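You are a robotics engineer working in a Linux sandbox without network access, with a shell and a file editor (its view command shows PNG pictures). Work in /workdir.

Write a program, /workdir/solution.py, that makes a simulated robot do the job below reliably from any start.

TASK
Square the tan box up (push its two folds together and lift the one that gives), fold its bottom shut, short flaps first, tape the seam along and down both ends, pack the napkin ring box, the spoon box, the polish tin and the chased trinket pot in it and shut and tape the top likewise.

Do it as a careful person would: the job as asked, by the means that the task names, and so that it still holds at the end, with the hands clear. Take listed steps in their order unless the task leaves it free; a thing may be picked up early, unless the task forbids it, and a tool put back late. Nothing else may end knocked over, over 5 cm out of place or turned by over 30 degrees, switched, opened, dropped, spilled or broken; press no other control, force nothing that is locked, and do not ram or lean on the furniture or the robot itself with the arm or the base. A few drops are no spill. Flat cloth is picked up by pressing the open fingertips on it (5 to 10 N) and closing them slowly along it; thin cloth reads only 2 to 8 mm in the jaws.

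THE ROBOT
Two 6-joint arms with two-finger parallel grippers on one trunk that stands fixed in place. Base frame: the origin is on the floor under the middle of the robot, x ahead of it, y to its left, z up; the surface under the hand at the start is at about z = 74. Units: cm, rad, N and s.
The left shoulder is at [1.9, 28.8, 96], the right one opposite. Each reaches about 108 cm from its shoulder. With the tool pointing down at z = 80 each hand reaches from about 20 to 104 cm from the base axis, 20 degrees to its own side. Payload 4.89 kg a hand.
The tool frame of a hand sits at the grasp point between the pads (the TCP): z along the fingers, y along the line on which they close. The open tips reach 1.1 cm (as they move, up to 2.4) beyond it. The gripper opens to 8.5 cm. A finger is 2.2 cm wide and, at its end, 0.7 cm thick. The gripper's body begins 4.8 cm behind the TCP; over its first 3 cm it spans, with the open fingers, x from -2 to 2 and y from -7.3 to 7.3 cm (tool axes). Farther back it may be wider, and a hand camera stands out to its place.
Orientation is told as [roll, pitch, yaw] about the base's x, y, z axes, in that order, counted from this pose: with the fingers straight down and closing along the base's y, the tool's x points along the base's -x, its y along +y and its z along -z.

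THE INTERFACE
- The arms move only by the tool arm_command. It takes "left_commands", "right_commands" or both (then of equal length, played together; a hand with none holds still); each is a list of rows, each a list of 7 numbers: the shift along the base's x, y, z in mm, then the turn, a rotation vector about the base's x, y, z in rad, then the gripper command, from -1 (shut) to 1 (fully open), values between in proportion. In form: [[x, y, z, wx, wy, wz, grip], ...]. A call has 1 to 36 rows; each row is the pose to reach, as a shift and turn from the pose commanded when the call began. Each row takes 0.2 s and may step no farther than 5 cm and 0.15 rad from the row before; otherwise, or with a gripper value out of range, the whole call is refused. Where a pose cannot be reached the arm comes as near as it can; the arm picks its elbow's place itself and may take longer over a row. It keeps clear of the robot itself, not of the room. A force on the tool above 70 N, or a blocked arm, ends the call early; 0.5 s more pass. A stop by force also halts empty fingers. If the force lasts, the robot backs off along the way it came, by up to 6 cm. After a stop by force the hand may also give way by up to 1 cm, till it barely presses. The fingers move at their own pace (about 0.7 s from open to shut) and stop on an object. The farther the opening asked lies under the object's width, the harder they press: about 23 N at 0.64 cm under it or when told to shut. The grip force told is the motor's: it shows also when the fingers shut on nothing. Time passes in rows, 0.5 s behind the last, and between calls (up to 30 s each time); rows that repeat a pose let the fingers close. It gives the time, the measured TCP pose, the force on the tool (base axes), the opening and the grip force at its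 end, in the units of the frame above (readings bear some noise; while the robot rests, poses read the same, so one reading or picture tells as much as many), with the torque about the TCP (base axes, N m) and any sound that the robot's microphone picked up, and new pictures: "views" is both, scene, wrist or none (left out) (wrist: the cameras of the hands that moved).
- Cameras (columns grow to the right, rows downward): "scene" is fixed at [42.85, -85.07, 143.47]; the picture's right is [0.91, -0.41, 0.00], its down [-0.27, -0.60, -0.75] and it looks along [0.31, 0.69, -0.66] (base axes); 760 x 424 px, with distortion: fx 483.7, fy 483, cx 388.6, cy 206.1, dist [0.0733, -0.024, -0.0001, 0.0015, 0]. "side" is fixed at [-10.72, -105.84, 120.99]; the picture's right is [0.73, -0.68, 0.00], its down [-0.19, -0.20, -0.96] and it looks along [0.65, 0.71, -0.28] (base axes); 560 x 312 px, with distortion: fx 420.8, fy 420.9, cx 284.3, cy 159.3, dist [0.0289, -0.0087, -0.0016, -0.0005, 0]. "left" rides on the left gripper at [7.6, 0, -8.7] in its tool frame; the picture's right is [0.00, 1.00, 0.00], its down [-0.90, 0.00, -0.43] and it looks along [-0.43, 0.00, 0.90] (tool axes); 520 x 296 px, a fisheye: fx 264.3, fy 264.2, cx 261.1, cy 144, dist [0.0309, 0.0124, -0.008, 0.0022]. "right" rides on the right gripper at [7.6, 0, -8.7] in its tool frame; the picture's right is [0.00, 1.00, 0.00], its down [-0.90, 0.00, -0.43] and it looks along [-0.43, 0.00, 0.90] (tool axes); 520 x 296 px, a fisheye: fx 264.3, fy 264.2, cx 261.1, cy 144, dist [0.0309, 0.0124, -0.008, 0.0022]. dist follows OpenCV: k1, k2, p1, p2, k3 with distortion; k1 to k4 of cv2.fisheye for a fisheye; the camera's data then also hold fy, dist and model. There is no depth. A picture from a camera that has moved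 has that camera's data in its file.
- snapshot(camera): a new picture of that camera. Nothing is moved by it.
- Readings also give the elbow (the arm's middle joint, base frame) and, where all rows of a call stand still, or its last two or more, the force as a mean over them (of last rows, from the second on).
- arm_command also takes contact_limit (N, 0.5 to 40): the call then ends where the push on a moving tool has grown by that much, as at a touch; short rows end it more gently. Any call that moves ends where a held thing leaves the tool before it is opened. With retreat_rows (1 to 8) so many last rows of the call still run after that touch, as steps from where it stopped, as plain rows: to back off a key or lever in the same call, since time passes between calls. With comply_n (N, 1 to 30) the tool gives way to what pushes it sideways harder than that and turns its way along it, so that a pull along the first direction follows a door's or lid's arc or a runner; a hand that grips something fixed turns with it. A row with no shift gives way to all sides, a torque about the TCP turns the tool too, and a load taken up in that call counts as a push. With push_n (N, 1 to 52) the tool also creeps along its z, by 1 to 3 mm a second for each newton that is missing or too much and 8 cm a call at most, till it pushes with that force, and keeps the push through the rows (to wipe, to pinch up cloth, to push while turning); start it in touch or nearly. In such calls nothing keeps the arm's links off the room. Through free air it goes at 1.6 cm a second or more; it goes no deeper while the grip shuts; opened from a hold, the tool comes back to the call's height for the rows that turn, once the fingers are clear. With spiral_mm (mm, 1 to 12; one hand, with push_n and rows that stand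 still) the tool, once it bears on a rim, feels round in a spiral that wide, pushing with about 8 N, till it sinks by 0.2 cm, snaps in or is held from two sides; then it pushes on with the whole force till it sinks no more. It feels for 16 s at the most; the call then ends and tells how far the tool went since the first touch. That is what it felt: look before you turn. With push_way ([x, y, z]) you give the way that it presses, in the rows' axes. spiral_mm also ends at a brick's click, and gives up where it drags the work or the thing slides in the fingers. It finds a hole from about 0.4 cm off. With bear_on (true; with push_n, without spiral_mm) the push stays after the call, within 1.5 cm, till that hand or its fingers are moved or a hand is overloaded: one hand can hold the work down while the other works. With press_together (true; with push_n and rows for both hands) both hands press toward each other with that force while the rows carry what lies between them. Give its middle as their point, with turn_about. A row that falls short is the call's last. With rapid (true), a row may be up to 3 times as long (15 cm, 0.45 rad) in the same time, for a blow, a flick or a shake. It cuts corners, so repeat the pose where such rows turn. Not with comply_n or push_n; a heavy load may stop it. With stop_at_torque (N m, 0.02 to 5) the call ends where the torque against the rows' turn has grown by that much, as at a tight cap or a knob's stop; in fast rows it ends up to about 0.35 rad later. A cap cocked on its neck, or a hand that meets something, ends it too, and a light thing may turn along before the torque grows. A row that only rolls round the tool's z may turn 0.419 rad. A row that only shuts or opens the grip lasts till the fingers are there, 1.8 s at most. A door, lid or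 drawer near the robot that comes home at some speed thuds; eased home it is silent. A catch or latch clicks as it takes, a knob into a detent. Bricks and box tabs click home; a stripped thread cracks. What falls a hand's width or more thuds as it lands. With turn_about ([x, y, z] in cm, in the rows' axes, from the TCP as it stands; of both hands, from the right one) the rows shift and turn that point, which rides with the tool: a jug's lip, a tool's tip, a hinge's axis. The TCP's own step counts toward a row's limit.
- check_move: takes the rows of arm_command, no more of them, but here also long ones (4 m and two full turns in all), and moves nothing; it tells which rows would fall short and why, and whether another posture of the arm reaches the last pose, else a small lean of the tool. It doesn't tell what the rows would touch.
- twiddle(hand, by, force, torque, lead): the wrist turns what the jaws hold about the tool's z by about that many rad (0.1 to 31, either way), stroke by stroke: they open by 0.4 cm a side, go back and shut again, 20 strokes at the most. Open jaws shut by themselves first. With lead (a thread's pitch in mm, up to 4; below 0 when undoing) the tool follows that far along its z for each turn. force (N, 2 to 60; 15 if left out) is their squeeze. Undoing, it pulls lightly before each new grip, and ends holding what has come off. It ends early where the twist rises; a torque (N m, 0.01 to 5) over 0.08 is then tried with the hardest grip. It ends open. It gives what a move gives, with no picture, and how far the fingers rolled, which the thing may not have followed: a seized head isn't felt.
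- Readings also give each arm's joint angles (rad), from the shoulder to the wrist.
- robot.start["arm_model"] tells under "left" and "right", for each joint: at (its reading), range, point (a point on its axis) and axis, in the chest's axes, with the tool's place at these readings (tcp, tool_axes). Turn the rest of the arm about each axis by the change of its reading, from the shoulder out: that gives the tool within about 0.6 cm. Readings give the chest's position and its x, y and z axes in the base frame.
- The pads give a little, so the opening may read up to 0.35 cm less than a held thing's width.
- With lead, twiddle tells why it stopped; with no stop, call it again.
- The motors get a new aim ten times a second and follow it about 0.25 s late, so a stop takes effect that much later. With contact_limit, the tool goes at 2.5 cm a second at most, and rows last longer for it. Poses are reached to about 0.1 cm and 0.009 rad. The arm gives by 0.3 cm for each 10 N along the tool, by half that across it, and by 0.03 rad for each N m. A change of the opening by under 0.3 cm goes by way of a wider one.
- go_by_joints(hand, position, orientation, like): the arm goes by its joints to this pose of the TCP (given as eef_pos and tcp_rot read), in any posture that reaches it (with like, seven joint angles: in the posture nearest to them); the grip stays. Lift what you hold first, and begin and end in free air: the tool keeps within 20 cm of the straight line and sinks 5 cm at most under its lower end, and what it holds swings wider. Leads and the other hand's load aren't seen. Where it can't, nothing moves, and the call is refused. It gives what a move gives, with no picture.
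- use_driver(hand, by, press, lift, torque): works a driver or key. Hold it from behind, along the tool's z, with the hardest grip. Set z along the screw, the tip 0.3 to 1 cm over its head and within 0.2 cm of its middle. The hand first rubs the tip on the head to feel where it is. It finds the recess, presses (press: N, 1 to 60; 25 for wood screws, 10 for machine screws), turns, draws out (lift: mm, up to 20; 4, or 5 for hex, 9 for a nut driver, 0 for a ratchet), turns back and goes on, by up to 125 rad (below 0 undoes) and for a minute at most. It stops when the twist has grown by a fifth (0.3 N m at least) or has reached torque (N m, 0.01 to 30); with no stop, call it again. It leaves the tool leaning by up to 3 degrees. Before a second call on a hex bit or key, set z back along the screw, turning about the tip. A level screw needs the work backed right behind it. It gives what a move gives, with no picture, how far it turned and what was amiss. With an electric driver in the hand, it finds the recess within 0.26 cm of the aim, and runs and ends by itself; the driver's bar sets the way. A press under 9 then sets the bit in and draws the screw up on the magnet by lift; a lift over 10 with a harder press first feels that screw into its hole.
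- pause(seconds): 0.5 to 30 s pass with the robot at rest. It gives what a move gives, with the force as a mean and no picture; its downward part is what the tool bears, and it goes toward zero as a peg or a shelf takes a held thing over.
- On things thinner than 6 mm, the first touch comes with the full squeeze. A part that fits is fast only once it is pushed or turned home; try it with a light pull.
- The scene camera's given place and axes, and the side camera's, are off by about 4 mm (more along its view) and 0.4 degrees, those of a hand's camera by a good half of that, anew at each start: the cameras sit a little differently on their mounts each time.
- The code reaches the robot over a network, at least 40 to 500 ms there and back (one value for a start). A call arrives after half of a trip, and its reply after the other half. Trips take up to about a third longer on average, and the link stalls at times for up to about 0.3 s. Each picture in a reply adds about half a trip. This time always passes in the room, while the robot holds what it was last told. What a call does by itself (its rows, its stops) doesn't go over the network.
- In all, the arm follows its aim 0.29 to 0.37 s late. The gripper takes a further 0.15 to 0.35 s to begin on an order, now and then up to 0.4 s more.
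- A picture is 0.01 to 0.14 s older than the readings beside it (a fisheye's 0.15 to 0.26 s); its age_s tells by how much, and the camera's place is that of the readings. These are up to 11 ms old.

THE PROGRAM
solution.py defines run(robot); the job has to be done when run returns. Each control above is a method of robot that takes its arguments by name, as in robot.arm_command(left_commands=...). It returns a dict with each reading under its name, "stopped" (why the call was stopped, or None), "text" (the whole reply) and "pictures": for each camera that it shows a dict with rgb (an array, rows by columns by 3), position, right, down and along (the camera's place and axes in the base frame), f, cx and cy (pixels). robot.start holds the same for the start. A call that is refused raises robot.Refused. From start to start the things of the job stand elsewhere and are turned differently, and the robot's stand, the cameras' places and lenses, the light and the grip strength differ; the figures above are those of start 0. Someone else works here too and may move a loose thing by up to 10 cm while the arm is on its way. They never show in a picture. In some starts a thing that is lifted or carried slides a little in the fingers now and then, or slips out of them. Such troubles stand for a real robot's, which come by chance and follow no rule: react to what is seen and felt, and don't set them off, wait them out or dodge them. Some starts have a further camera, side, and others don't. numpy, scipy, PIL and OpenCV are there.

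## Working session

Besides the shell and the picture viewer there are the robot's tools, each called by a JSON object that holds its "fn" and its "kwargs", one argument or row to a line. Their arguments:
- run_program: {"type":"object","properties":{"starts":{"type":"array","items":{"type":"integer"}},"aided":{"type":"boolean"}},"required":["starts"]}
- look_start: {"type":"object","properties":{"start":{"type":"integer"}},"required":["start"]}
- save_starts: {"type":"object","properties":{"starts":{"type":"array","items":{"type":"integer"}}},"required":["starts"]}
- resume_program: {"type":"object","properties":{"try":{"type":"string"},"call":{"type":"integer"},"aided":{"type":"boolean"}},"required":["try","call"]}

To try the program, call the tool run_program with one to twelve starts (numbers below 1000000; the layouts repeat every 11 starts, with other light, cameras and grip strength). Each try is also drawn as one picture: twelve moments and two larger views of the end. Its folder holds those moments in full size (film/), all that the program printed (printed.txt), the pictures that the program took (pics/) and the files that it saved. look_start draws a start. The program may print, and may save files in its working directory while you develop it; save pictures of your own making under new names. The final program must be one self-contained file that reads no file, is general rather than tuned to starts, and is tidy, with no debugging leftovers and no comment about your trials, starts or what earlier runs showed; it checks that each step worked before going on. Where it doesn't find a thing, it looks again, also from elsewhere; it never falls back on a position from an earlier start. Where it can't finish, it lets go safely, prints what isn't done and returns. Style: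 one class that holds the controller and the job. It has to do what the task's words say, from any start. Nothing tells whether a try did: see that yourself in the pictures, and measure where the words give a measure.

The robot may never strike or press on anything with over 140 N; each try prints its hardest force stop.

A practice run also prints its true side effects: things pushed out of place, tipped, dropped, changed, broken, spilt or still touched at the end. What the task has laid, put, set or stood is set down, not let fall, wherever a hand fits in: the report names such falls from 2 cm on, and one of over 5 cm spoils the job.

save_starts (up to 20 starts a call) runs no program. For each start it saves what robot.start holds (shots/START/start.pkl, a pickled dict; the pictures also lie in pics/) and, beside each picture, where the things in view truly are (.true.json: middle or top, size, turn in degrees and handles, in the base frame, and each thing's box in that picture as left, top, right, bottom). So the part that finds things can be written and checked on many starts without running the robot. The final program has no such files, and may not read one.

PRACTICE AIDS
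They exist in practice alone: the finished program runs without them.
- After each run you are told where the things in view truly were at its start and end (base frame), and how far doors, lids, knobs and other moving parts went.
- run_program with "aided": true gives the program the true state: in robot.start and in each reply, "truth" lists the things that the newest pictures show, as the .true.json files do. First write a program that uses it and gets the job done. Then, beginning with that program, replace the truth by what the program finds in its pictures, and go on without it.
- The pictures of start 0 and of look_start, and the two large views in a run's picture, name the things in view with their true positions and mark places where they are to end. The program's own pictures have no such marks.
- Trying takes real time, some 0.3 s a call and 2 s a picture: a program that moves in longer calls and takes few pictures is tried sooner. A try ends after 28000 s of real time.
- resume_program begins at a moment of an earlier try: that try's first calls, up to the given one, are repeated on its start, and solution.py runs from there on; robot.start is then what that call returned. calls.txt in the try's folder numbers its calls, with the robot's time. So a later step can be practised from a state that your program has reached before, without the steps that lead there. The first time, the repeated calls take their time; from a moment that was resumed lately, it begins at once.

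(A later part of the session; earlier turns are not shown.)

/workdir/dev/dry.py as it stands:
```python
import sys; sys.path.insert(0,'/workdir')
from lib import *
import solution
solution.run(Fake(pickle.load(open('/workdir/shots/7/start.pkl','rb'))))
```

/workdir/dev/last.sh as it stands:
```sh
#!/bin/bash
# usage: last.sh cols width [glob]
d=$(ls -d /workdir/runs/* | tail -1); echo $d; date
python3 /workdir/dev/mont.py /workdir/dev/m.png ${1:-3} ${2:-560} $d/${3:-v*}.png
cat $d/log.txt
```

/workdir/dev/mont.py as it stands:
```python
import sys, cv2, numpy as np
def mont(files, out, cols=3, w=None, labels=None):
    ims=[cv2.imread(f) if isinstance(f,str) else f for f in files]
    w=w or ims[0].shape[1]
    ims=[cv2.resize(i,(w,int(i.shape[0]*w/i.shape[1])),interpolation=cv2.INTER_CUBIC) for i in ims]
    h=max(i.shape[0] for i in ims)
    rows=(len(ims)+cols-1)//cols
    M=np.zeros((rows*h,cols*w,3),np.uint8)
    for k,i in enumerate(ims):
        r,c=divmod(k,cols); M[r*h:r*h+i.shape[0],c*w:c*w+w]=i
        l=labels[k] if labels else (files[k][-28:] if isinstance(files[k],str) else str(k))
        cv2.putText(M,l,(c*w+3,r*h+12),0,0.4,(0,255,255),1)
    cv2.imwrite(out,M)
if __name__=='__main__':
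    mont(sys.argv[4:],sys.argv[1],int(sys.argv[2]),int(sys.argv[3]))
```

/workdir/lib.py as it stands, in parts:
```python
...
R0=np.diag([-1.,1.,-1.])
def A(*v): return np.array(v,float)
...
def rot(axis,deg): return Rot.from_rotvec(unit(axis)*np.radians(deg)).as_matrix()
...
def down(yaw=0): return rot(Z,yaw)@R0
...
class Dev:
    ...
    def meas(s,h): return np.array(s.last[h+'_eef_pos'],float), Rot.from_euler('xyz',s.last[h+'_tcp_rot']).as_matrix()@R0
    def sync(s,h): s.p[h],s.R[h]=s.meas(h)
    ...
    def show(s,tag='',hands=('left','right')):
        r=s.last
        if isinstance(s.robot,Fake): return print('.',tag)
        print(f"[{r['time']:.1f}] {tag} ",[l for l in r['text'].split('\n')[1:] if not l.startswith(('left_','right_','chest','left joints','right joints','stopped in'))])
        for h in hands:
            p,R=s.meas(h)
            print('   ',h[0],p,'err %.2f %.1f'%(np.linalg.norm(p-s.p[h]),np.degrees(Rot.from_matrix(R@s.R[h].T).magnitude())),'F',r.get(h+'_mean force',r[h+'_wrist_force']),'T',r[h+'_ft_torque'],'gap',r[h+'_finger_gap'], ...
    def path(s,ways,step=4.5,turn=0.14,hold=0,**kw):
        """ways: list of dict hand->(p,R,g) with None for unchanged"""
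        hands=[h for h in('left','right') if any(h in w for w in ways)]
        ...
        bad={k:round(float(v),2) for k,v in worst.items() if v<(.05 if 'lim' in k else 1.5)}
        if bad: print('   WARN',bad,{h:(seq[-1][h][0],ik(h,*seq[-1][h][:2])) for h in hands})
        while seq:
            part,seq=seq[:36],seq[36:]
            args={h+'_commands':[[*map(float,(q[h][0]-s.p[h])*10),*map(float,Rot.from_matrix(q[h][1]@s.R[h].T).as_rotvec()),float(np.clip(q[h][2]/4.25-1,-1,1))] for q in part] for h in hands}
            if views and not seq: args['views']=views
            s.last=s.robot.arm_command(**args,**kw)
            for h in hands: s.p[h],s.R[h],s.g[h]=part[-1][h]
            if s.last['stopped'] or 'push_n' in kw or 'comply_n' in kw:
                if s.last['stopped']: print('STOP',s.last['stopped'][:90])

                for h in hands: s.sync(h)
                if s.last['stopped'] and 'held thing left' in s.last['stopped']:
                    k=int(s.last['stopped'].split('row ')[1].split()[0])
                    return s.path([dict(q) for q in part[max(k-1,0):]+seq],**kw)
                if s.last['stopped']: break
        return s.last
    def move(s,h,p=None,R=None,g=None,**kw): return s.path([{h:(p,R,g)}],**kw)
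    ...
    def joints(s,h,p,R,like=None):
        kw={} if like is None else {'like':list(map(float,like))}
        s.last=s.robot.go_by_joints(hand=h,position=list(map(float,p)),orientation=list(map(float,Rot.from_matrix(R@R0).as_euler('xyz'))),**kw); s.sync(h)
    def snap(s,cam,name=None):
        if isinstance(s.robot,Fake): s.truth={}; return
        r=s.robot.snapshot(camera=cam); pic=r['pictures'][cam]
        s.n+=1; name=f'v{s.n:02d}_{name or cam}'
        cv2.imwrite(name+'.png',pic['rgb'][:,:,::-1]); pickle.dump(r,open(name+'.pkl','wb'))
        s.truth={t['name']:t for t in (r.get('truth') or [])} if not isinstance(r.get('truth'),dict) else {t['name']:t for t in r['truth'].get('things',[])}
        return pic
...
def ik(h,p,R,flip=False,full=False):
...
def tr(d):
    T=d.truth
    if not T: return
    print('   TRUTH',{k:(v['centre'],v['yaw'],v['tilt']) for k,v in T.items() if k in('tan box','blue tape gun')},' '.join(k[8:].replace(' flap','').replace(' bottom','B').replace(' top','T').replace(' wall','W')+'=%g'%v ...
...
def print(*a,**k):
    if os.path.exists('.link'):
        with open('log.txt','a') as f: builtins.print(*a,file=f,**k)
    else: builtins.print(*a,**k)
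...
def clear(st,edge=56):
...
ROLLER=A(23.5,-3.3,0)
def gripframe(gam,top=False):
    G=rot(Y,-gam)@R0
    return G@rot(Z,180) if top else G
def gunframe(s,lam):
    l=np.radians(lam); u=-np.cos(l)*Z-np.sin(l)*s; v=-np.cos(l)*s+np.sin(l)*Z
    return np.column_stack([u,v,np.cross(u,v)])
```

View /workdir/dev/m.png

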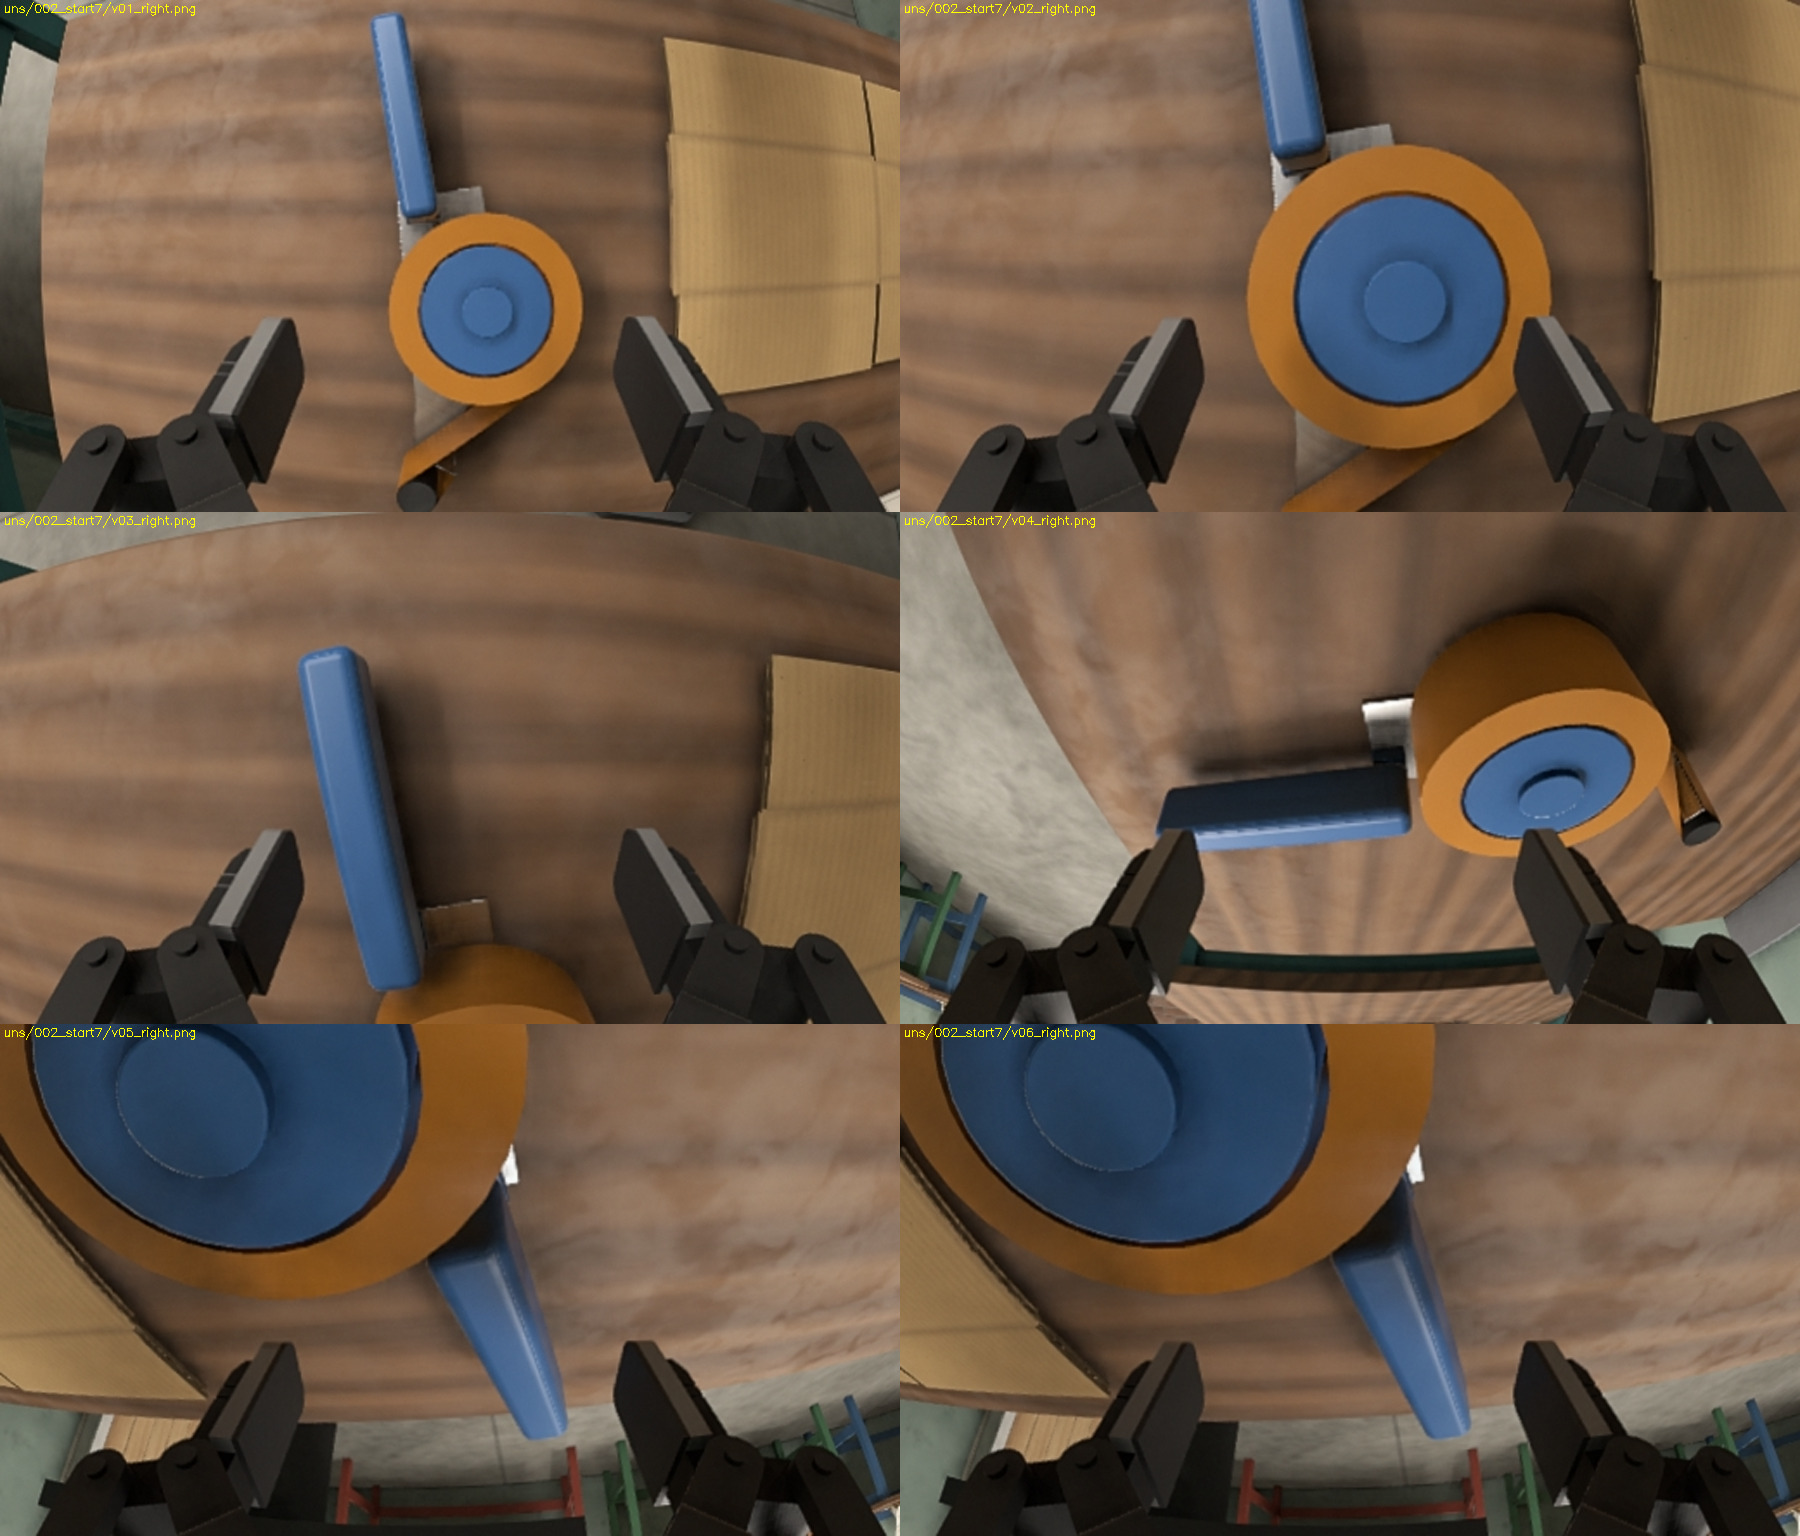

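```bash
cd /workdir && cat > solution.py <<'E'
import sys
sys.path.insert(0,'/workdir')
from lib import *
def run(robot):
    t0=time.time()
    d=Dev(robot); h='right'
    G0=rot(Z,10); H=A(70.0,-46.9,76.9); gp=A(5.6,0,0.2); GF=gripframe(0,True)
    p=H+G0@gp; R=G0@GF
    def inhand():
        d.snap(h); t=d.truth.get('blue tape gun')
        if t:
            pp,RR=d.meas(h); G=RR@GF.T
            print('   inhand handle',G.T@(A(*t['handles'][0])-pp)+gp,'centre',G.T@(A(*t['centre'])-pp)+gp,t['yaw'],t['tilt'])
    d.joints(h,p+Z*12,R)
    d.path([{h:(p+Z*10,R,5),'left':(A(75,10,105),)},{h:(p+Z*3,),'left':(A(80,10,92),rot(X,-20)@down(-90))},{h:(p,),'step':1}],hold=2); d.show('',[h])
    d.move(h,g=0,hold=5); d.show('',[h]); inhand()
    d.move(h,p+Z*8,step=1,hold=3); d.show('lifted',[h]); inhand()
    d.move(h,hold=25); inhand()
    s=rot(Z,95)@X
    def at(c,lam):
        G=gunframe(s,lam); return {h:(c+G@(gp-ROLLER),G@GF)}
    c=A(79,-25,76.4)
    d.path([{h:(p+Z*16-X*5,)},at(c+Z*8-Y*15,45)],hold=3); inhand()
    d.path([at(c+Z*2.5,45)],hold=6); d.show('above',[h]); inhand()
    d.move('left',A(78,8,78.5),g=6); d.move('left',A(78,8,75),step=.3,contact_limit=3); d.move('left',d.p['left']-Z*.4,hold=3)
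    d.path([at(c-Z*2,45)],step=.3,contact_limit=3); d.show('touch'); 
    d.move(h,d.p[h]-Z*.5,hold=6); d.show('press',[h]); d.snap('side'); tr(d)
    for k in range(3):
        d.move(h,d.p[h]+s*2,step=.5); d.show('roll',[h]); d.move(h,hold=5); d.show('rest',[h]); d.snap('side'); tr(d)
    print([v for k,v in d.truth.items() if 'tape' in k]); inhand()
    d.move(h,d.p[h]+s*1+Z*4,step=.5,hold=5); d.show('up',[h]); d.snap('side'); tr(d); d.snap('scene'); d.snap('left')
    print(time.time()-t0)
E
cat > /tmp/k.py <<'E'
import sys; sys.path.insert(0,'/workdir')
from lib import *
gp=A(5.6,0,.2)
for top in (False,True):
  for gam in (0,20):
    GF=gripframe(gam,top)
    for yaw in (0,36):
        G0=rot(Z,yaw); print('pick',top,gam,yaw,ik('right',A(75,-55,76.9)+G0@gp,G0@GF))
    for b in (75,90,105,120):
        s=rot(Z,b)@X
        for c,lam in ((A(75,-15,88)-s*12.5,0),(A(75,-15,94),45),(A(75,-15,88)+s*12.5,65),(A(75,-15,80)+s*12.5,65)):
            G=gunframe(s,lam); print('  ',top,gam,b,lam,ik('right',c+G@(gp-ROLLER),G@GF))
E
python3 /tmp/k.py
```

```text
pick False 0 0 [-0.35  0.86  0.    1.31  2.18  1.57 -0.35]
pick False 0 36 [-0.31  0.83  0.    1.38  2.21  1.57 -0.94]
   False 0 75 0 [ 0.11  0.62  0.    2.03  4.23  1.94 -3.14]
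   False 0 75 45 [0.52 0.87 0.   1.37 3.81 2.36 2.36]
   False 0 75 65 [0.68 1.41 0.   0.54 3.52 2.51 2.01]
   False 0 75 65 [0.68 1.56 0.   0.42 3.56 2.51 2.01]
   False 0 90 0 [-0.05  0.63  0.    2.01  4.21  1.52  3.14]
   False 0 90 45 [0.46 0.75 0.   1.61 3.94 2.04 2.36]
   False 0 90 65 [0.69 1.15 0.   1.11 3.83 2.26 2.01]
   False 0 90 65 [0.69 1.29 0.   1.05 3.91 2.26 2.01]
   False 0 105 0 [-0.16  0.68  0.    1.89  4.14  1.15  3.14]
   False 0 105 45 [0.36 0.66 0.   1.8  4.03 1.67 2.36]
   False 0 105 65 [0.66 0.98 0.   1.5  4.06 1.97 2.01]
   False 0 105 65 [0.66 1.14 0.   1.45 4.16 1.97 2.01]
   False 0 120 0 [-0.22  0.77  0.    1.69  4.04  0.82  3.14]
   False 0 120 45 [0.23 0.61 0.   1.92 4.09 1.28 2.36]
   False 0 120 65 [0.58 0.86 0.   1.82 4.25 1.63 2.01]
   False 0 120 65 [0.58 1.04 0.   1.76 4.37 1.63 2.01]
pick False 20 0 [-0.39  0.8   0.    1.61  2.73  1.44 -0.37]
pick False 20 36 [-0.41  0.78  0.    1.59  2.55  1.27 -1.01]
   False 20 75 0 [ 0.1   0.39  0.    2.08  3.66  1.91 -3.01]
   False 20 75 45 [0.57 0.8  0.   1.29 3.18 2.6  2.75]
   False 20 75 65 [0.72 1.49 0.   0.23 2.8  2.83 2.46]
   False 20 75 65 None
   False 20 90 0 [-0.05  0.41  0.    2.04  3.67  1.53  3.13]
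   False 20 90 45 [0.54 0.69 0.   1.53 3.44 2.33 2.57]
   False 20 90 65 [0.76 1.18 0.   0.93 3.38 2.63 2.24]
   False 20 90 65 [0.76 1.31 0.   0.88 3.46 2.63 2.24]
   False 20 105 0 [-0.15  0.47  0.    1.93  3.59  1.18  2.99]
   False 20 105 45 [0.47 0.57 0.   1.74 3.61 2.02 2.44]
   False 20 105 65 [0.76 0.98 0.   1.38 3.71 2.38 2.14]
   False 20 105 65 [0.76 1.12 0.   1.34 3.82 2.38 2.14]
   False 20 120 0 [-0.2   0.56  0.    1.77  3.44  0.9   2.85]
   False 20 120 45 [0.36 0.48 0.   1.91 3.71 1.65 2.35]
   False 20 120 65 [0.72 0.82 0.   1.75 3.97 2.08 2.07]
   False 20 120 65 [0.72 0.98 0.   1.71 4.1  2.08 2.07]
pick True 0 0 [-0.35  0.86  0.    1.31  2.18  1.57  2.79]
pick True 0 36 [-0.31  0.83  0.    1.38  2.21  1.57  2.2 ]
   True 0 75 0 [ 0.11  0.62  0.    2.03  4.23  1.94 -0.  ]
   True 0 75 45 [ 0.52  0.87  0.    1.37  3.81  2.36 -0.79]
   True 0 75 65 [ 0.68  1.41  0.    0.54  3.52  2.51 -1.13]
   True 0 75 65 [ 0.68  1.56  0.    0.42  3.56  2.51 -1.13]
   True 0 90 0 [-0.05  0.63  0.    2.01  4.21  1.52 -0.  ]
   True 0 90 45 [ 0.46  0.75  0.    1.61  3.94  2.04 -0.79]
   True 0 90 65 [ 0.69  1.15  0.    1.11  3.83  2.26 -1.13]
   True 0 90 65 [ 0.69  1.29  0.    1.05  3.91  2.26 -1.13]
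   True 0 105 0 [-0.16  0.68  0.    1.89  4.14  1.15 -0.  ]
   True 0 105 45 [ 0.36  0.66  0.    1.8   4.03  1.67 -0.79]
   True 0 105 65 [ 0.66  0.98  0.    1.5   4.06  1.97 -1.13]
   True 0 105 65 [ 0.66  1.14  0.    1.45  4.16  1.97 -1.13]
   True 0 120 0 [-0.22  0.77  0.    1.69  4.04  0.82 -0.  ]
   True 0 120 45 [ 0.23  0.61  0.    1.92  4.09  1.28 -0.79]
   True 0 120 65 [ 0.58  0.86  0.    1.82  4.25  1.63 -1.13]
   True 0 120 65 [ 0.58  1.04  0.    1.76  4.37  1.63 -1.13]
pick True 20 0 [-0.39  0.8   0.    1.61  2.73  1.44  2.77]
pick True 20 36 [-0.41  0.78  0.    1.59  2.55  1.27  2.13]
   True 20 75 0 [0.1  0.39 0.   2.08 3.66 1.91 0.13]
   True 20 75 45 [ 0.57  0.8   0.    1.29  3.18  2.6  -0.39]
   True 20 75 65 [ 0.72  1.49  0.    0.23  2.8   2.83 -0.68]
   True 20 75 65 None
   True 20 90 0 [-0.05  0.41  0.    2.04  3.67  1.53 -0.02]
   True 20 90 45 [ 0.54  0.69  0.    1.53  3.44  2.33 -0.58]
   True 20 90 65 [ 0.76  1.18  0.    0.93  3.38  2.63 -0.9 ]
   True 20 90 65 [ 0.76  1.31  0.    0.88  3.46  2.63 -0.9 ]
   True 20 105 0 [-0.15  0.47  0.    1.93  3.59  1.18 -0.15]
   True 20 105 45 [ 0.47  0.57  0.    1.74  3.61  2.02 -0.7 ]
   True 20 105 65 [ 0.76  0.98  0.    1.38  3.71  2.38 -1.  ]
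   True 20 105 65 [ 0.76  1.12  0.    1.34  3.82  2.38 -1.  ]
   True 20 120 0 [-0.2   0.56  0.    1.77  3.44  0.9  -0.3 ]
   True 20 120 45 [ 0.36  0.48  0.    1.91  3.71  1.65 -0.8 ]
   True 20 120 65 [ 0.72  0.82  0.    1.75  3.97  2.08 -1.08]
   True 20 120 65 [ 0.72  0.98  0.    1.71  4.1   2.08 -1.08]
```

```bash
cd /workdir && python3 - <<'E'
import re
s=open('lib.py').read()
s=s.replace("""orientation=list(map(float,Rot.from_matrix(R@R0).as_euler('xyz'))),**kw); s.sync(h)""","""orientation=list(map(float,Rot.from_matrix(R@R0).as_euler('xyz'))),**kw); s.sync(h)
        if isinstance(s.robot,Fake): s.p[h],s.R[h]=p,R""")
s=s.replace("""            if s.last['stopped'] or 'push_n'""","""            for h in hands:
                if not isinstance(s.robot,Fake) and 'short' in s.last['text']:
                    print('SHORT',[l for l in s.last['text'].split('\\n') if 'short' in l]); s.sync(h)
            if s.last['stopped'] or 'push_n'""")
open('lib.py','w').write(s)
E
python3 dev/dry.py
```

```text
. 
. 
. lifted
   WARN {'rlim': -0.04} {'right': (array([ 77.9 , -29.73,  99.39]), array([-0.07,  0.81,  0.  ,  1.9 ,  4.29,  1.42, -0.79]))}
. above
   WARN {'rtab': 0.17} {'right': (array([ 77.9 , -14.73,  89.39]), array([ 0.23,  1.09,  0.  ,  1.67,  4.33,  1.72, -0.79]))}
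. touch
   WARN {'rtab': -0.25} {'right': (array([ 77.9 , -14.73,  88.89]), array([ 0.23,  1.1 ,  0.  ,  1.66,  4.33,  1.72, -0.79]))}
. press
   WARN {'rtab': -0.23} {'right': (array([ 77.73, -12.74,  88.89]), array([ 0.27,  1.11,  0.  ,  1.64,  4.32,  1.75, -0.79]))}
. roll
   WARN {'rtab': -0.16} {'right': (array([ 77.73, -12.74,  88.89]), array([ 0.27,  1.11,  0.  ,  1.64,  4.32,  1.75, -0.79]))}
. rest
   WARN {'rtab': -0.13} {'right': (array([ 77.55, -10.75,  88.89]), array([ 0.31,  1.11,  0.  ,  1.61,  4.29,  1.79, -0.79]))}
. roll
   WARN {'rtab': -0.05} {'right': (array([ 77.55, -10.75,  88.89]), array([ 0.31,  1.11,  0.  ,  1.61,  4.29,  1.79, -0.79]))}
. rest
   WARN {'rtab': -0.03} {'right': (array([77.38, -8.76, 88.89]), array([ 0.34,  1.12,  0.  ,  1.58,  4.27,  1.83, -0.79]))}
. roll
   WARN {'rtab': 0.05} {'right': (array([77.38, -8.76, 88.89]), array([ 0.34,  1.12,  0.  ,  1.58,  4.27,  1.83, -0.79]))}
. rest
[]
   WARN {'rtab': 0.41} {'right': (array([77.29, -7.76, 92.89]), array([ 0.36,  1.05,  0.  ,  1.6 ,  4.21,  1.84, -0.79]))}
. up
0.17406129837036133
```

{"fn": "run_program", "kwargs": {
  "starts": [7],
  "aided": true
}}

```text
start 7: the program crashed; ended at 35 s after 17 calls; force stops 0; side effects: order carton left is still touched; order gun is still touched; picture: runs/012_start7/film.png
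truly, at the start (base frame, cm): tan box middle [76.5, -2.5, 74.2], turned -90.0 degrees; napkin ring box middle [79.1, 32.4, 76.2], turned 133.0 degrees; tan box inside top [71.5, -2.5, 81.8], turned -90.0 degrees; spoon box middle [65.6, 31.2, 75.3], turned 130.0 degrees; polish tin middle [75.6, 16.8, 75.5], turned 123.0 degrees; chased trinket pot middle [95.1, 10.9, 75.9], turned -151.0 degrees; tan box right bottom flap middle [67.5, -21.0, 74.4], turned to -0.0 degrees (shut 90.0, open 0.0); tan box back bottom flap middle [67.1, -17.5, 75.1], turned to 0.0 degrees (shut 90.0, open 0.0); tan box right wall middle [76.5, -21.0, 74.4], turned to 2.0 degrees (shut 90.0, open 0.0); tan box back wall middle [76.5, -17.5, 75.1], turned to 178.0 degrees (shut 90.0, open 0.0); tan box right top flap middle [85.5, -21.0, 74.4], turned to -0.0 degrees (shut 90.0, open 0.0); blue tape gun middle [78.9, -43.6, 76.9], turned 10.0 degrees; tan box back top flap middle [85.9, -17.5, 75.1], turned to 0.0 degrees (shut 90.0, open 0.0); tan box front bottom flap middle [67.1, -2.5, 74.2], turned to 0.0 degrees (shut 90.0, open 0.0); tan box left bottom flap middle [67.5, 1.0, 74.8], turned to 0.0 degrees (shut 90.0, open 0.0); tan box left wall middle [76.5, 1.0, 74.8], turned to 2.0 degrees (shut 90.0, open 0.0)
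truly, at the end (base frame, cm): napkin ring box middle [79.1, 32.4, 76.2], turned 133.0 degrees; tan box inside top [71.5, -2.5, 81.8], turned -90.0 degrees; spoon box middle [65.6, 31.2, 75.3], turned 130.0 degrees; polish tin middle [75.6, 16.8, 75.5], turned 123.0 degrees; chased trinket pot middle [95.1, 10.9, 75.9], turned -151.0 degrees; blue tape gun middle [76.8, -41.0, 94.5], turned -8.0 degrees; tan box left wall middle [76.5, 1.0, 74.8], turned to 2.0 degrees (shut 90.0, open 0.0); tan box left top flap middle [85.5, 1.0, 74.8], turned to 0.0 degrees (shut 90.0, open 0.0); tan box left bottom flap middle [67.5, 1.0, 74.8], turned to 0.0 degrees (shut 90.0, open 0.0); tan box front top flap middle [85.9, -2.5, 74.2], turned to 0.0 degrees (shut 90.0, open 0.0); tan box front bottom flap middle [67.1, -2.5, 74.2], turned to 0.0 degrees (shut 90.0, open 0.0); tan box back wall middle [76.5, -17.5, 75.1], turned to 178.0 degrees (shut 90.0, open 0.0); tan box back top flap middle [85.9, -17.5, 75.1], turned to 0.0 degrees (shut 90.0, open 0.0); tan box back bottom flap middle [67.1, -17.5, 75.1], turned to 0.0 degrees (shut 90.0, open 0.0); tan box right wall middle [76.5, -21.1, 74.4], turned to 2.0 degrees (shut 90.0, open 0.0); tan box right bottom flap middle [67.5, -21.0, 74.4], turned to -0.0 degrees (shut 90.0, open 0.0)
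truly, parts that move: tan box right bottom flap turns from 90 (shut) to 0 (open) degrees: -0 at the start, -0 to -0 on the way, -0 at the end; tan box back bottom flap turns from 90 (shut) to 0 (open) degrees: 0 at the start, 0 to 0 on the way, 0 at the end; tan box right wall turns from 90 (shut) to 0 (open) degrees: 2 at the start, 2 to 2 on the way, 2 at the end; tan box back wall turns from 90 (shut) to 0 (open) degrees: 178 at the start, 178 to 178 on the way, 178 at the end; tan box right top flap turns from 90 (shut) to 0 (open) degrees: -0 at the start, -0 to -0 on the way, -0 at the end; tan box back top flap turns from 90 (shut) to 0 (open) degrees: 0 at the start, 0 to 0 on the way, 0 at the end; tan box front bottom flap turns from 90 (shut) to 0 (open) degrees: 0 at the start, 0 to 0 on the way, 0 at the end; tan box left bottom flap turns from 90 (shut) to 0 (open) degrees: 0 at the start, 0 to 0 on the way, 0 at the end
Traceback (most recent call last):
  File "solution.py", line 26, in run
    d.path([at(c-Z*2,45)],step=.3,contact_limit=3); d.show('touch');
    ~~~~~~^^^^^^^^^^^^^^^^^^^^^^^^^^^^^^^^^^^^^^^^
  File "/workdir/lib.py", line 61, in path
    s.last=s.robot.arm_command(**args,**kw)
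           ~~~~~~~~~~~~~~~~~~~^^^^^^^^^^^^^
Refused: row 1 steps farther than a row can; nothing moved
```

```bash
cd /workdir && dev/last.sh 4 450
```

```text
/workdir/runs/012_start7
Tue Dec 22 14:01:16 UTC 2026
[9.9]   []
    r [ 75.68 -45.97  77.01] err 0.19 0.4 F [0.32, -0.01, 0.01] T [-0.03, -0.03, 0.01] gap 4.97 0.1
[12.4]   []
    r [ 75.68 -45.97  77.02] err 0.19 0.4 F [0.09, 0.24, 0.33] T [0.05, -0.14, 0.07] gap 2.2 26.7
   inhand handle [-0.17  0.    0.11] centre [9.19 1.76 0.06] 10.0 0
[15.9] lifted  []
    r [ 75.55 -45.9   85.21] err 0.12 0.6 F [0.19, 0.13, -4.32] T [-0.16, 0.26, -0.03] gap 2.2 26.3
   inhand handle [ 0.88 -0.05  2.12] centre [ 9.61  1.7  -1.24] 10.0 20
   inhand handle [ 0.88 -0.05  2.13] centre [ 9.61  1.7  -1.22] 10.0 20
   WARN {'rlim': -0.04} {'right': (array([ 77.9 , -29.73,  99.39]), array([-0.07,  0.81,  0.  ,  1.9 ,  4.29,  1.42, -0.79]))}
SHORT ['right hand out of reach, approached as far as the arm can: row 8 (row 8: joint 6 at its end (1 is at the shoulder); short by 0.3 cm and 0.035 rad)']
   inhand handle [0.95 0.05 2.06] centre [ 9.68  1.69 -1.31] -8.0 31
   WARN {'rlim': -0.06} {'right': (array([ 77.9 , -14.73,  93.89]), array([ 0.23,  0.99,  0.  ,  1.71,  4.27,  1.72, -0.79]))}
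SHORT ['right hand out of reach, approached as far as the arm can: row 1 (row 1: joint 6 at its end (1 is at the shoulder); short by 1.8 cm and 0.122 rad)']
[27.0] above  ['right hand out of reach, approached as far as the arm can: row 1 (row 1: joint 6 at its end (1 is at the shoulder); short by 1.8 cm and 0.122 rad)']
    r [ 72.29 -41.94  94.6 ] err 0.00 0.0 F [0.3, 0.6, -4.2] T [-0.01, 0.29, -0.01] gap 2.2 26.7
   inhand handle [ 0.89 -0.02  2.08] centre [ 9.69  1.73 -1.29] -8.0 31
   WARN {'rlim': -0.01} {'left': (array([78. ,  8. , 78.5]), array([ 0.17,  0.89,  0.  ,  1.28,  2.23,  1.23, -1.39]))}
   WARN {'rlim': -0.01} {'left': (array([78.,  8., 75.]), array([ 0.17,  0.94,  0.  ,  1.29,  2.29,  1.23, -1.39]))}
STOP stopped in row 8 (left hand): the force on the tool changed by as much as was asked; the c
   WARN {'rlim': -0.01} {'left': (array([78.03,  8.02, 76.46]), array([ 0.17,  0.92,  0.  ,  1.29,  2.27,  1.23, -1.39]))}
   WARN {'rlim': -0.08, 'rtab': 0.17} {'right': (array([ 77.9 , -14.73,  89.39]), array([ 0.23,  1.09,  0.  ,  1.67,  4.33,  1.72, -0.79]))}
SHORT ['right hand out of reach, approached as far as the arm can: row 2 (row 2: joint 6 at its end (1 is at the shoulder); short by 0.5 cm and 0.035 rad)']
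```

View /workdir/dev/m.png

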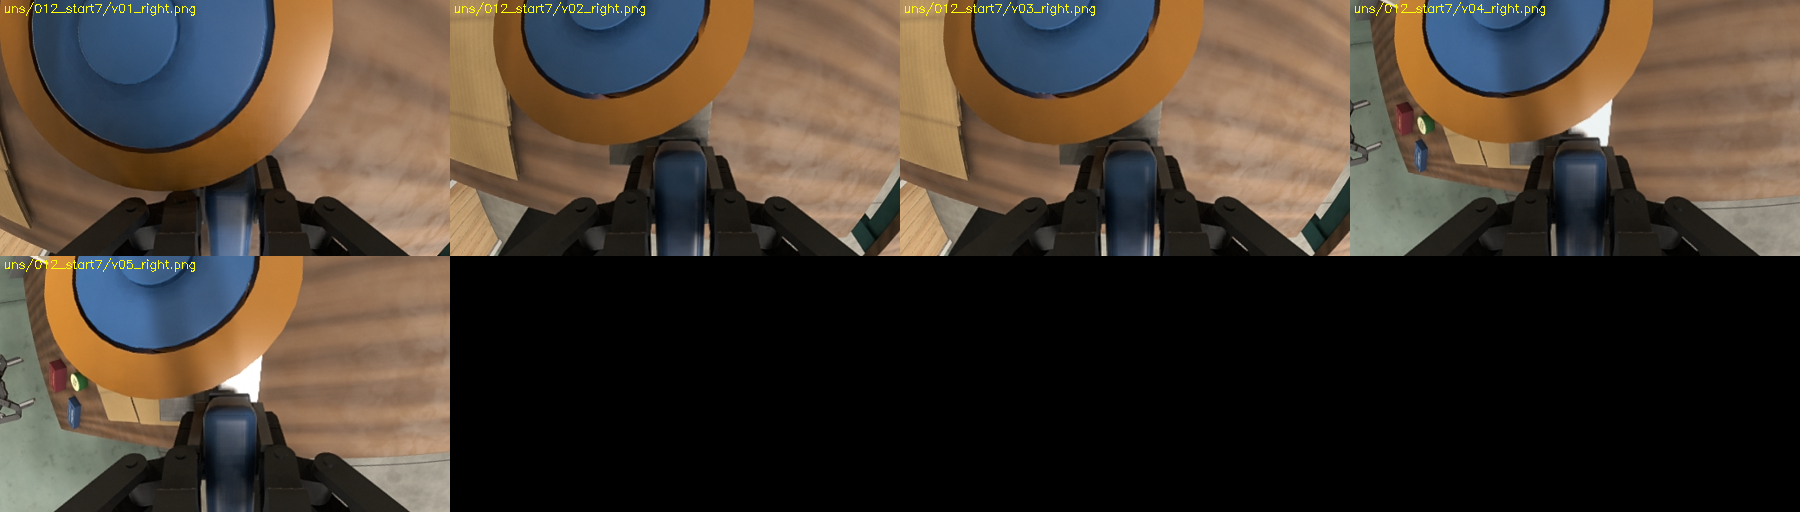

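```bash
cd /workdir && python3 - <<'E'
s=open('lib.py').read()
s=s.replace("""if 'short' in l]); s.sync(h)""","""if 'short' in l]); s.sync(h); seq=[]""")
open('lib.py','w').write(s)
E
cat > solution.py <<'E'
import sys
sys.path.insert(0,'/workdir')
from lib import *
def run(robot):
    t0=time.time()
    d=Dev(robot); h='right'
    G0=rot(Z,10); H=A(70.0,-46.9,76.9); gp=A(5.6,0,0.2); GF=gripframe(10)
    p=H+G0@gp; R=G0@GF
    def inhand():
        d.snap(h); t=d.truth.get('blue tape gun')
        if t:
            pp,RR=d.meas(h); G=RR@GF.T
            print('   inhand handle',G.T@(A(*t['handles'][0])-pp)+gp,'centre',G.T@(A(*t['centre'])-pp)+gp,t['yaw'],t['tilt'])
    d.path([{h:(p+Z*10,R,5),'left':(A(75,10,105),)},{h:(p+Z*3,),'left':(A(80,10,92),rot(X,-20)@down(-90))},{h:(p,),'step':1}],hold=2); d.show('',[h])
    d.move(h,g=0,hold=5); d.show('',[h]); inhand()
    piv=A(23.5,-4.3,-2.9); P=H+G0@piv
    def rolled(a):
        G=G0@rot(A(1,.35,0),a); return {h:(P+G@(gp-piv),G@GF)}
    d.path([rolled(a) for a in range(5,31,5)]); d.show('30',[h]); inhand()
    d.path([rolled(a) for a in range(35,61,5)]); d.show('60',[h]); inhand(); d.snap('side')
    d.move(h,d.p[h]+Z*8,step=2,hold=3); d.show('lifted',[h]); inhand()
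    s=rot(Z,100)@X
    def at(c,lam):
        G=gunframe(s,lam); return {h:(c+G@(gp-ROLLER),G@GF)}
    c=A(76,-25,76.4); lam=35
    d.path([at(c+Z*8-Y*15,lam),at(c+Z*2.5,lam)],hold=6); d.show('above',[h]); inhand()
    d.move('left',A(80,8,78.5),g=6); d.move('left',A(80,8,75),step=.3,contact_limit=3); d.move('left',d.p['left']-Z*.4,hold=3)
    d.path([at(c-Z*2,lam)],step=.3,contact_limit=3); d.show('touch'); 
    d.move(h,d.p[h]-Z*.6,hold=6); d.show('press',[h]); d.snap('side'); tr(d)
    for k in range(3):
        d.move(h,d.p[h]+s*2,step=.5); d.show('roll',[h]); d.move(h,hold=5); d.show('rest',[h]); 
    d.snap('side'); tr(d)
    print([v for k,v in d.truth.items() if 'tape' in k]); inhand()
    d.move(h,d.p[h]+s*1+Z*4,step=.5,hold=5); d.show('up',[h]); d.snap('side'); tr(d); d.snap('scene'); d.snap('left')
    print(time.time()-t0)
E
python3 dev/dry.py
```

```text
. 
. 
. 30
. 60
. lifted
   WARN {'rlim': -0.01} {'right': (array([ 74.49, -17.59,  95.46]), array([0.2 , 0.82, 0.  , 1.91, 4.16, 1.69, 2.54]))}
. above
. touch
. press
. roll
. rest
. roll
. rest
. roll
. rest
[]
. up
0.14387893676757812
```

```bash
cd /workdir && cat > /tmp/k.py <<'E'
import sys; sys.path.insert(0,'/workdir')
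from lib import *
gp=A(5.6,0,.2)
for gam in (0,10,20):
  GF=gripframe(gam)
  for H,yaw in ((A(70,-46.9,76.9),10),(A(85,-45,76.9),0),(A(75,-68,76.9),36)):
    G0=rot(Z,yaw); piv=A(23.5,-4.3,-2.9); P=H+G0@piv
    for ax in (0,.35):
      G=G0@rot(A(1,ax,0),60); p=P+G@(gp-piv)
      print(gam,yaw,ax,p,ik('right',p,G@GF),clear({'right':(p,G@GF,2)}))
E
python3 /tmp/k.py
```

```text
0 10 0 [ 76.35 -50.69  79.27] [-0.55  1.06  0.    0.99  1.19  0.86 -1.05] {'rlim': np.float64(0.6625822312707075), 'rtab': np.float64(3.219615242270663)}
0 10 0.35 [ 79.27 -52.62  84.19] None {'right reach': -1}
0 0 0 [ 90.6  -49.83  79.27] [-0.48  1.39  0.    0.34  1.05  0.69 -0.8 ] {'rlim': np.float64(0.13576242558801027), 'rtab': np.float64(3.219615242270663)}
0 0 0.35 [ 93.13 -52.24  84.19] None {'right reach': -1}
0 36 0 [ 82.37 -68.62  79.27] None {'right reach': -1}
0 36 0.35 [ 85.84 -69.08  84.19] None {'right reach': -1}
10 10 0 [ 76.35 -50.69  79.27] [-0.58  0.97  0.    1.2   1.42  0.74 -1.  ] {'rlim': np.float64(0.5374861107346587), 'rtab': np.float64(3.1717596642591133)}
10 10 0.35 [ 79.27 -52.62  84.19] [-0.52  1.16  0.    0.61  0.92  0.97 -0.88] {'rlim': np.float64(0.4138816992381154), 'rtab': np.float64(8.576611683692207)}
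10 0 0 [ 90.6  -49.83  79.27] [-0.5   1.19  0.    0.79  1.51  0.59 -0.66] {'rlim': np.float64(0.38775312758886765), 'rtab': np.float64(3.1717596642591133)}
10 0 0.35 [ 93.13 -52.24  84.19] None {'right reach': -1}
10 36 0 [ 82.37 -68.62  79.27] None {'right reach': -1}
10 36 0.35 [ 85.84 -69.08  84.19] None {'right reach': -1}
20 10 0 [ 76.35 -50.69  79.27] [-0.61  0.9   0.    1.4   1.68  0.61 -0.91] {'rlim': np.float64(0.4136363546970884), 'rtab': np.float64(3.029646997746269)}
20 10 0.35 [ 79.27 -52.62  84.19] [-0.55  1.01  0.    0.92  1.21  0.86 -0.82] {'rlim': np.float64(0.6608928726842462), 'rtab': np.float64(8.737969064753912)}
20 0 0 [ 90.6  -49.83  79.27] [-0.51  1.11  0.    1.07  1.96  0.5  -0.43] {'rlim': np.float64(0.30122028029677644), 'rtab': np.float64(3.029646997746269)}
20 0 0.35 [ 93.13 -52.24  84.19] [-0.49  1.45  0.    0.07  0.99  0.72 -0.55] {'rlim': np.float64(-0.12535117127467885), 'rtab': np.float64(8.737969064753912)}
20 36 0 [ 82.37 -68.62  79.27] None {'right reach': -1}
20 36 0.35 [ 85.84 -69.08  84.19] None {'right reach': -1}
```

```bash
cd /workdir && cp solution.py /tmp/tape1.py; cat > solution.py <<'E'
import sys
sys.path.insert(0,'/workdir')
from lib import *
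def run(robot):
    t0=time.time()
    d=Dev(robot); h='right'
    G0=rot(Z,10); H=A(70.0,-46.9,76.9)
    d.path([{h:(H+X*5+Z*10,G0@R0,5)}])
    for gam,w in ((0,-.4),(0,.2),(0,.8),(0,1.4),(0,2.0),(0,2.6),(30,-.3),(30,.4),(30,1.1)):
        gp=A(5.6-2.4*np.sin(np.radians(gam)),0,w); GF=gripframe(gam)
        p=H+G0@gp; R=G0@GF
        d.path([{h:(p+Z*2,R,4)},{h:(p,),'step':1}],hold=1)
        d.move(h,g=0,hold=5)
        print(gam,w,d.last['right_grip_force'],d.last['right_finger_gap'])
        for a,z in((3,.8),(6,1.0),(9,1.2),(12,1.4)):
            d.move(h,p+Z*z,G0@rot(Y,a)@GF,turn=.02,hold=3)
            print('    ',a,G0.T@A(*d.last['right_mean force']),G0.T@A(*d.last['right_ft_torque']))
        d.path([{h:(p+Z*.1,G0@rot(Y,4)@GF)}],step=.5); d.move(h,g=4,hold=4)
    print(time.time()-t0)
E
```

```text
(no output)
```

{"fn": "run_program", "kwargs": {
  "starts": [7],
  "aided": true
}}

```text
start 7: the program ran to its end; ended at 156 s after 73 calls; force stops 0; side effects: none; picture: runs/013_start7/film.png
truly, at the start (base frame, cm): tan box middle [76.5, -2.5, 74.2], turned -90.0 degrees; napkin ring box middle [79.1, 32.4, 76.2], turned 133.0 degrees; tan box inside top [71.5, -2.5, 81.8], turned -90.0 degrees; spoon box middle [65.6, 31.2, 75.3], turned 130.0 degrees; polish tin middle [75.6, 16.8, 75.5], turned 123.0 degrees; chased trinket pot middle [95.1, 10.9, 75.9], turned -151.0 degrees; tan box right bottom flap middle [67.5, -21.0, 74.4], turned to -0.0 degrees (shut 90.0, open 0.0); tan box back bottom flap middle [67.1, -17.5, 75.1], turned to 0.0 degrees (shut 90.0, open 0.0); tan box right wall middle [76.5, -21.0, 74.4], turned to 2.0 degrees (shut 90.0, open 0.0); tan box back wall middle [76.5, -17.5, 75.1], turned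 to 178.0 degrees (shut 90.0, open 0.0); tan box right top flap middle [85.5, -21.0, 74.4], turned to -0.0 degrees (shut 90.0, open 0.0); blue tape gun middle [78.9, -43.6, 76.9], turned 10.0 degrees; tan box back top flap middle [85.9, -17.5, 75.1], turned to 0.0 degrees (shut 90.0, open 0.0); tan box front bottom flap middle [67.1, -2.5, 74.2], turned to 0.0 degrees (shut 90.0, open 0.0); tan box left bottom flap middle [67.5, 1.0, 74.8], turned to 0.0 degrees (shut 90.0, open 0.0); tan box left wall middle [76.5, 1.0, 74.8], turned to 2.0 degrees (shut 90.0, open 0.0)
truly, at the end (base frame, cm): tan box middle [76.5, -2.5, 74.2], turned -90.0 degrees; napkin ring box middle [79.1, 32.4, 76.2], turned 133.0 degrees; tan box inside top [71.5, -2.5, 81.8], turned -90.0 degrees; spoon box middle [65.6, 31.2, 75.3], turned 130.0 degrees; polish tin middle [75.6, 16.8, 75.5], turned 123.0 degrees; chased trinket pot middle [95.1, 10.9, 75.9], turned -151.0 degrees; blue tape gun middle [77.7, -43.8, 76.9], turned 10.0 degrees; tan box right wall middle [76.5, -21.0, 74.4], turned to 2.0 degrees (shut 90.0, open 0.0); tan box right bottom flap middle [67.5, -21.0, 74.4], turned to -0.0 degrees (shut 90.0, open 0.0); tan box right top flap middle [85.5, -21.0, 74.4], turned to -0.0 degrees (shut 90.0, open 0.0); tan box back wall middle [76.5, -17.5, 75.1], turned to 178.0 degrees (shut 90.0, open 0.0); tan box back bottom flap middle [67.1, -17.5, 75.1], turned to 0.0 degrees (shut 90.0, open 0.0); tan box back top flap middle [85.9, -17.5, 75.1], turned to 0.0 degrees (shut 90.0, open 0.0); tan box front bottom flap middle [67.1, -2.5, 74.2], turned to 0.0 degrees (shut 90.0, open 0.0)
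truly, parts that move: tan box right bottom flap turns from 90 (shut) to 0 (open) degrees: -0 at the start, -0 to -0 on the way, -0 at the end; tan box back bottom flap turns from 90 (shut) to 0 (open) degrees: 0 at the start, 0 to 0 on the way, 0 at the end; tan box right wall turns from 90 (shut) to 0 (open) degrees: 2 at the start, 2 to 2 on the way, 2 at the end; tan box back wall turns from 90 (shut) to 0 (open) degrees: 178 at the start, 178 to 178 on the way, 178 at the end; tan box right top flap turns from 90 (shut) to 0 (open) degrees: -0 at the start, -0 to -0 on the way, -0 at the end; tan box back top flap turns from 90 (shut) to 0 (open) degrees: 0 at the start, 0 to 0 on the way, 0 at the end; tan box front bottom flap turns from 90 (shut) to 0 (open) degrees: 0 at the start, 0 to 0 on the way, 0 at the end; tan box left bottom flap turns from 90 (shut) to 0 (open) degrees: 0 at the start, 0 to 0 on the way, 0 at the end
```

```bash
cd /workdir && cat runs/013*/log.txt
```

```text
0 -0.4 27.0 2.23
     3 [ 0.04 -0.04 -2.09] [-0.12 -0.11  0.05]
     6 [-0.43  0.36 -1.56] [-0.17 -0.14  0.  ]
     9 [ 0.43  0.18 -1.61] [-0.15 -0.2   0.04]
     12 [ 0.45 -0.3  -1.39] [-0.13 -0.14  0.02]
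0 0.2 27.1 2.2
     3 [-0.02 -0.19 -2.39] [-0.14 -0.08  0.02]
     6 [-0.27  0.23 -1.32] [-0.14 -0.2   0.04]
     9 [ 0.64 -0.08 -1.09] [-0.16 -0.24  0.03]
     12 [1.56 0.24 2.27] [-0.23 -0.98  0.17]
0 0.8 26.8 2.2
     3 [-0.2  -0.14 -1.7 ] [-0.16 -0.17  0.01]
     6 [ 0.33 -0.08 -1.11] [-0.15 -0.33  0.01]
     9 [-0.13  0.21 -0.67] [-0.16 -0.33  0.01]
     12 [ 0.23 -0.37 -0.16] [-0.2  -0.44 -0.04]
0 1.4 26.4 2.16
     3 [-0.55 -0.17 -2.71] [-0.15 -0.02 -0.06]
     6 [ 0.33  0.43 -1.03] [-0.18 -0.28  0.04]
     9 [ 0.53  0.12 -1.4 ] [-0.19 -0.27  0.06]
     12 [ 0.45  0.69 -0.98] [-0.15 -0.33  0.14]
0 2.0 26.6 2.2
     3 [ 0.1   0.07 -2.59] [-0.17 -0.03 -0.03]
     6 [ 0.07  0.25 -1.01] [-0.21 -0.31  0.02]
     9 [ 0.13 -0.13 -1.21] [-0.17 -0.27  0.04]
     12 [ 0.36  0.48 -0.97] [-0.13 -0.31  0.03]
0 2.6 26.8 2.21
     3 [-0.06  0.01 -2.68] [-0.1   0.04  0.02]
     6 [ 0.06  0.47 -1.37] [-0.11 -0.26  0.01]
     9 [-0.09  0.21 -1.63] [-0.14 -0.18  0.08]
     12 [-0.31  0.37 -1.2 ] [-0.15 -0.28 -0.01]
30 -0.3 26.6 2.22
     3 [-0.06  0.18 -2.7 ] [-0.14 -0.02  0.01]
     6 [ 0.    0.25 -1.66] [-0.2  -0.21  0.04]
     9 [-0.04  0.21 -1.7 ] [-0.16 -0.21  0.  ]
     12 [ 0.68 -0.04 -1.72] [-0.13 -0.2   0.05]
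30 0.4 26.8 2.22
     3 [ 0.06  0.05 -3.47] [-0.12  0.14  0.06]
     6 [ 0.87  0.42 -1.6 ] [-0.15 -0.21  0.05]
     9 [ 0.46 -0.81 -1.19] [-0.16 -0.21 -0.07]
     12 [ 0.19 -0.09 -2.01] [-0.13 -0.09  0.03]
30 1.1 26.7 2.18
     3 [ 0.1   0.05 -2.6 ] [-0.13 -0.02  0.03]
     6 [ 0.61  0.13 -1.34] [-0.15 -0.3   0.04]
     9 [ 0.03  0.27 -1.01] [-0.19 -0.3   0.09]
     12 [ 0.19  0.28 -1.43] [-0.2  -0.27  0.01]
143.96596384048462
```

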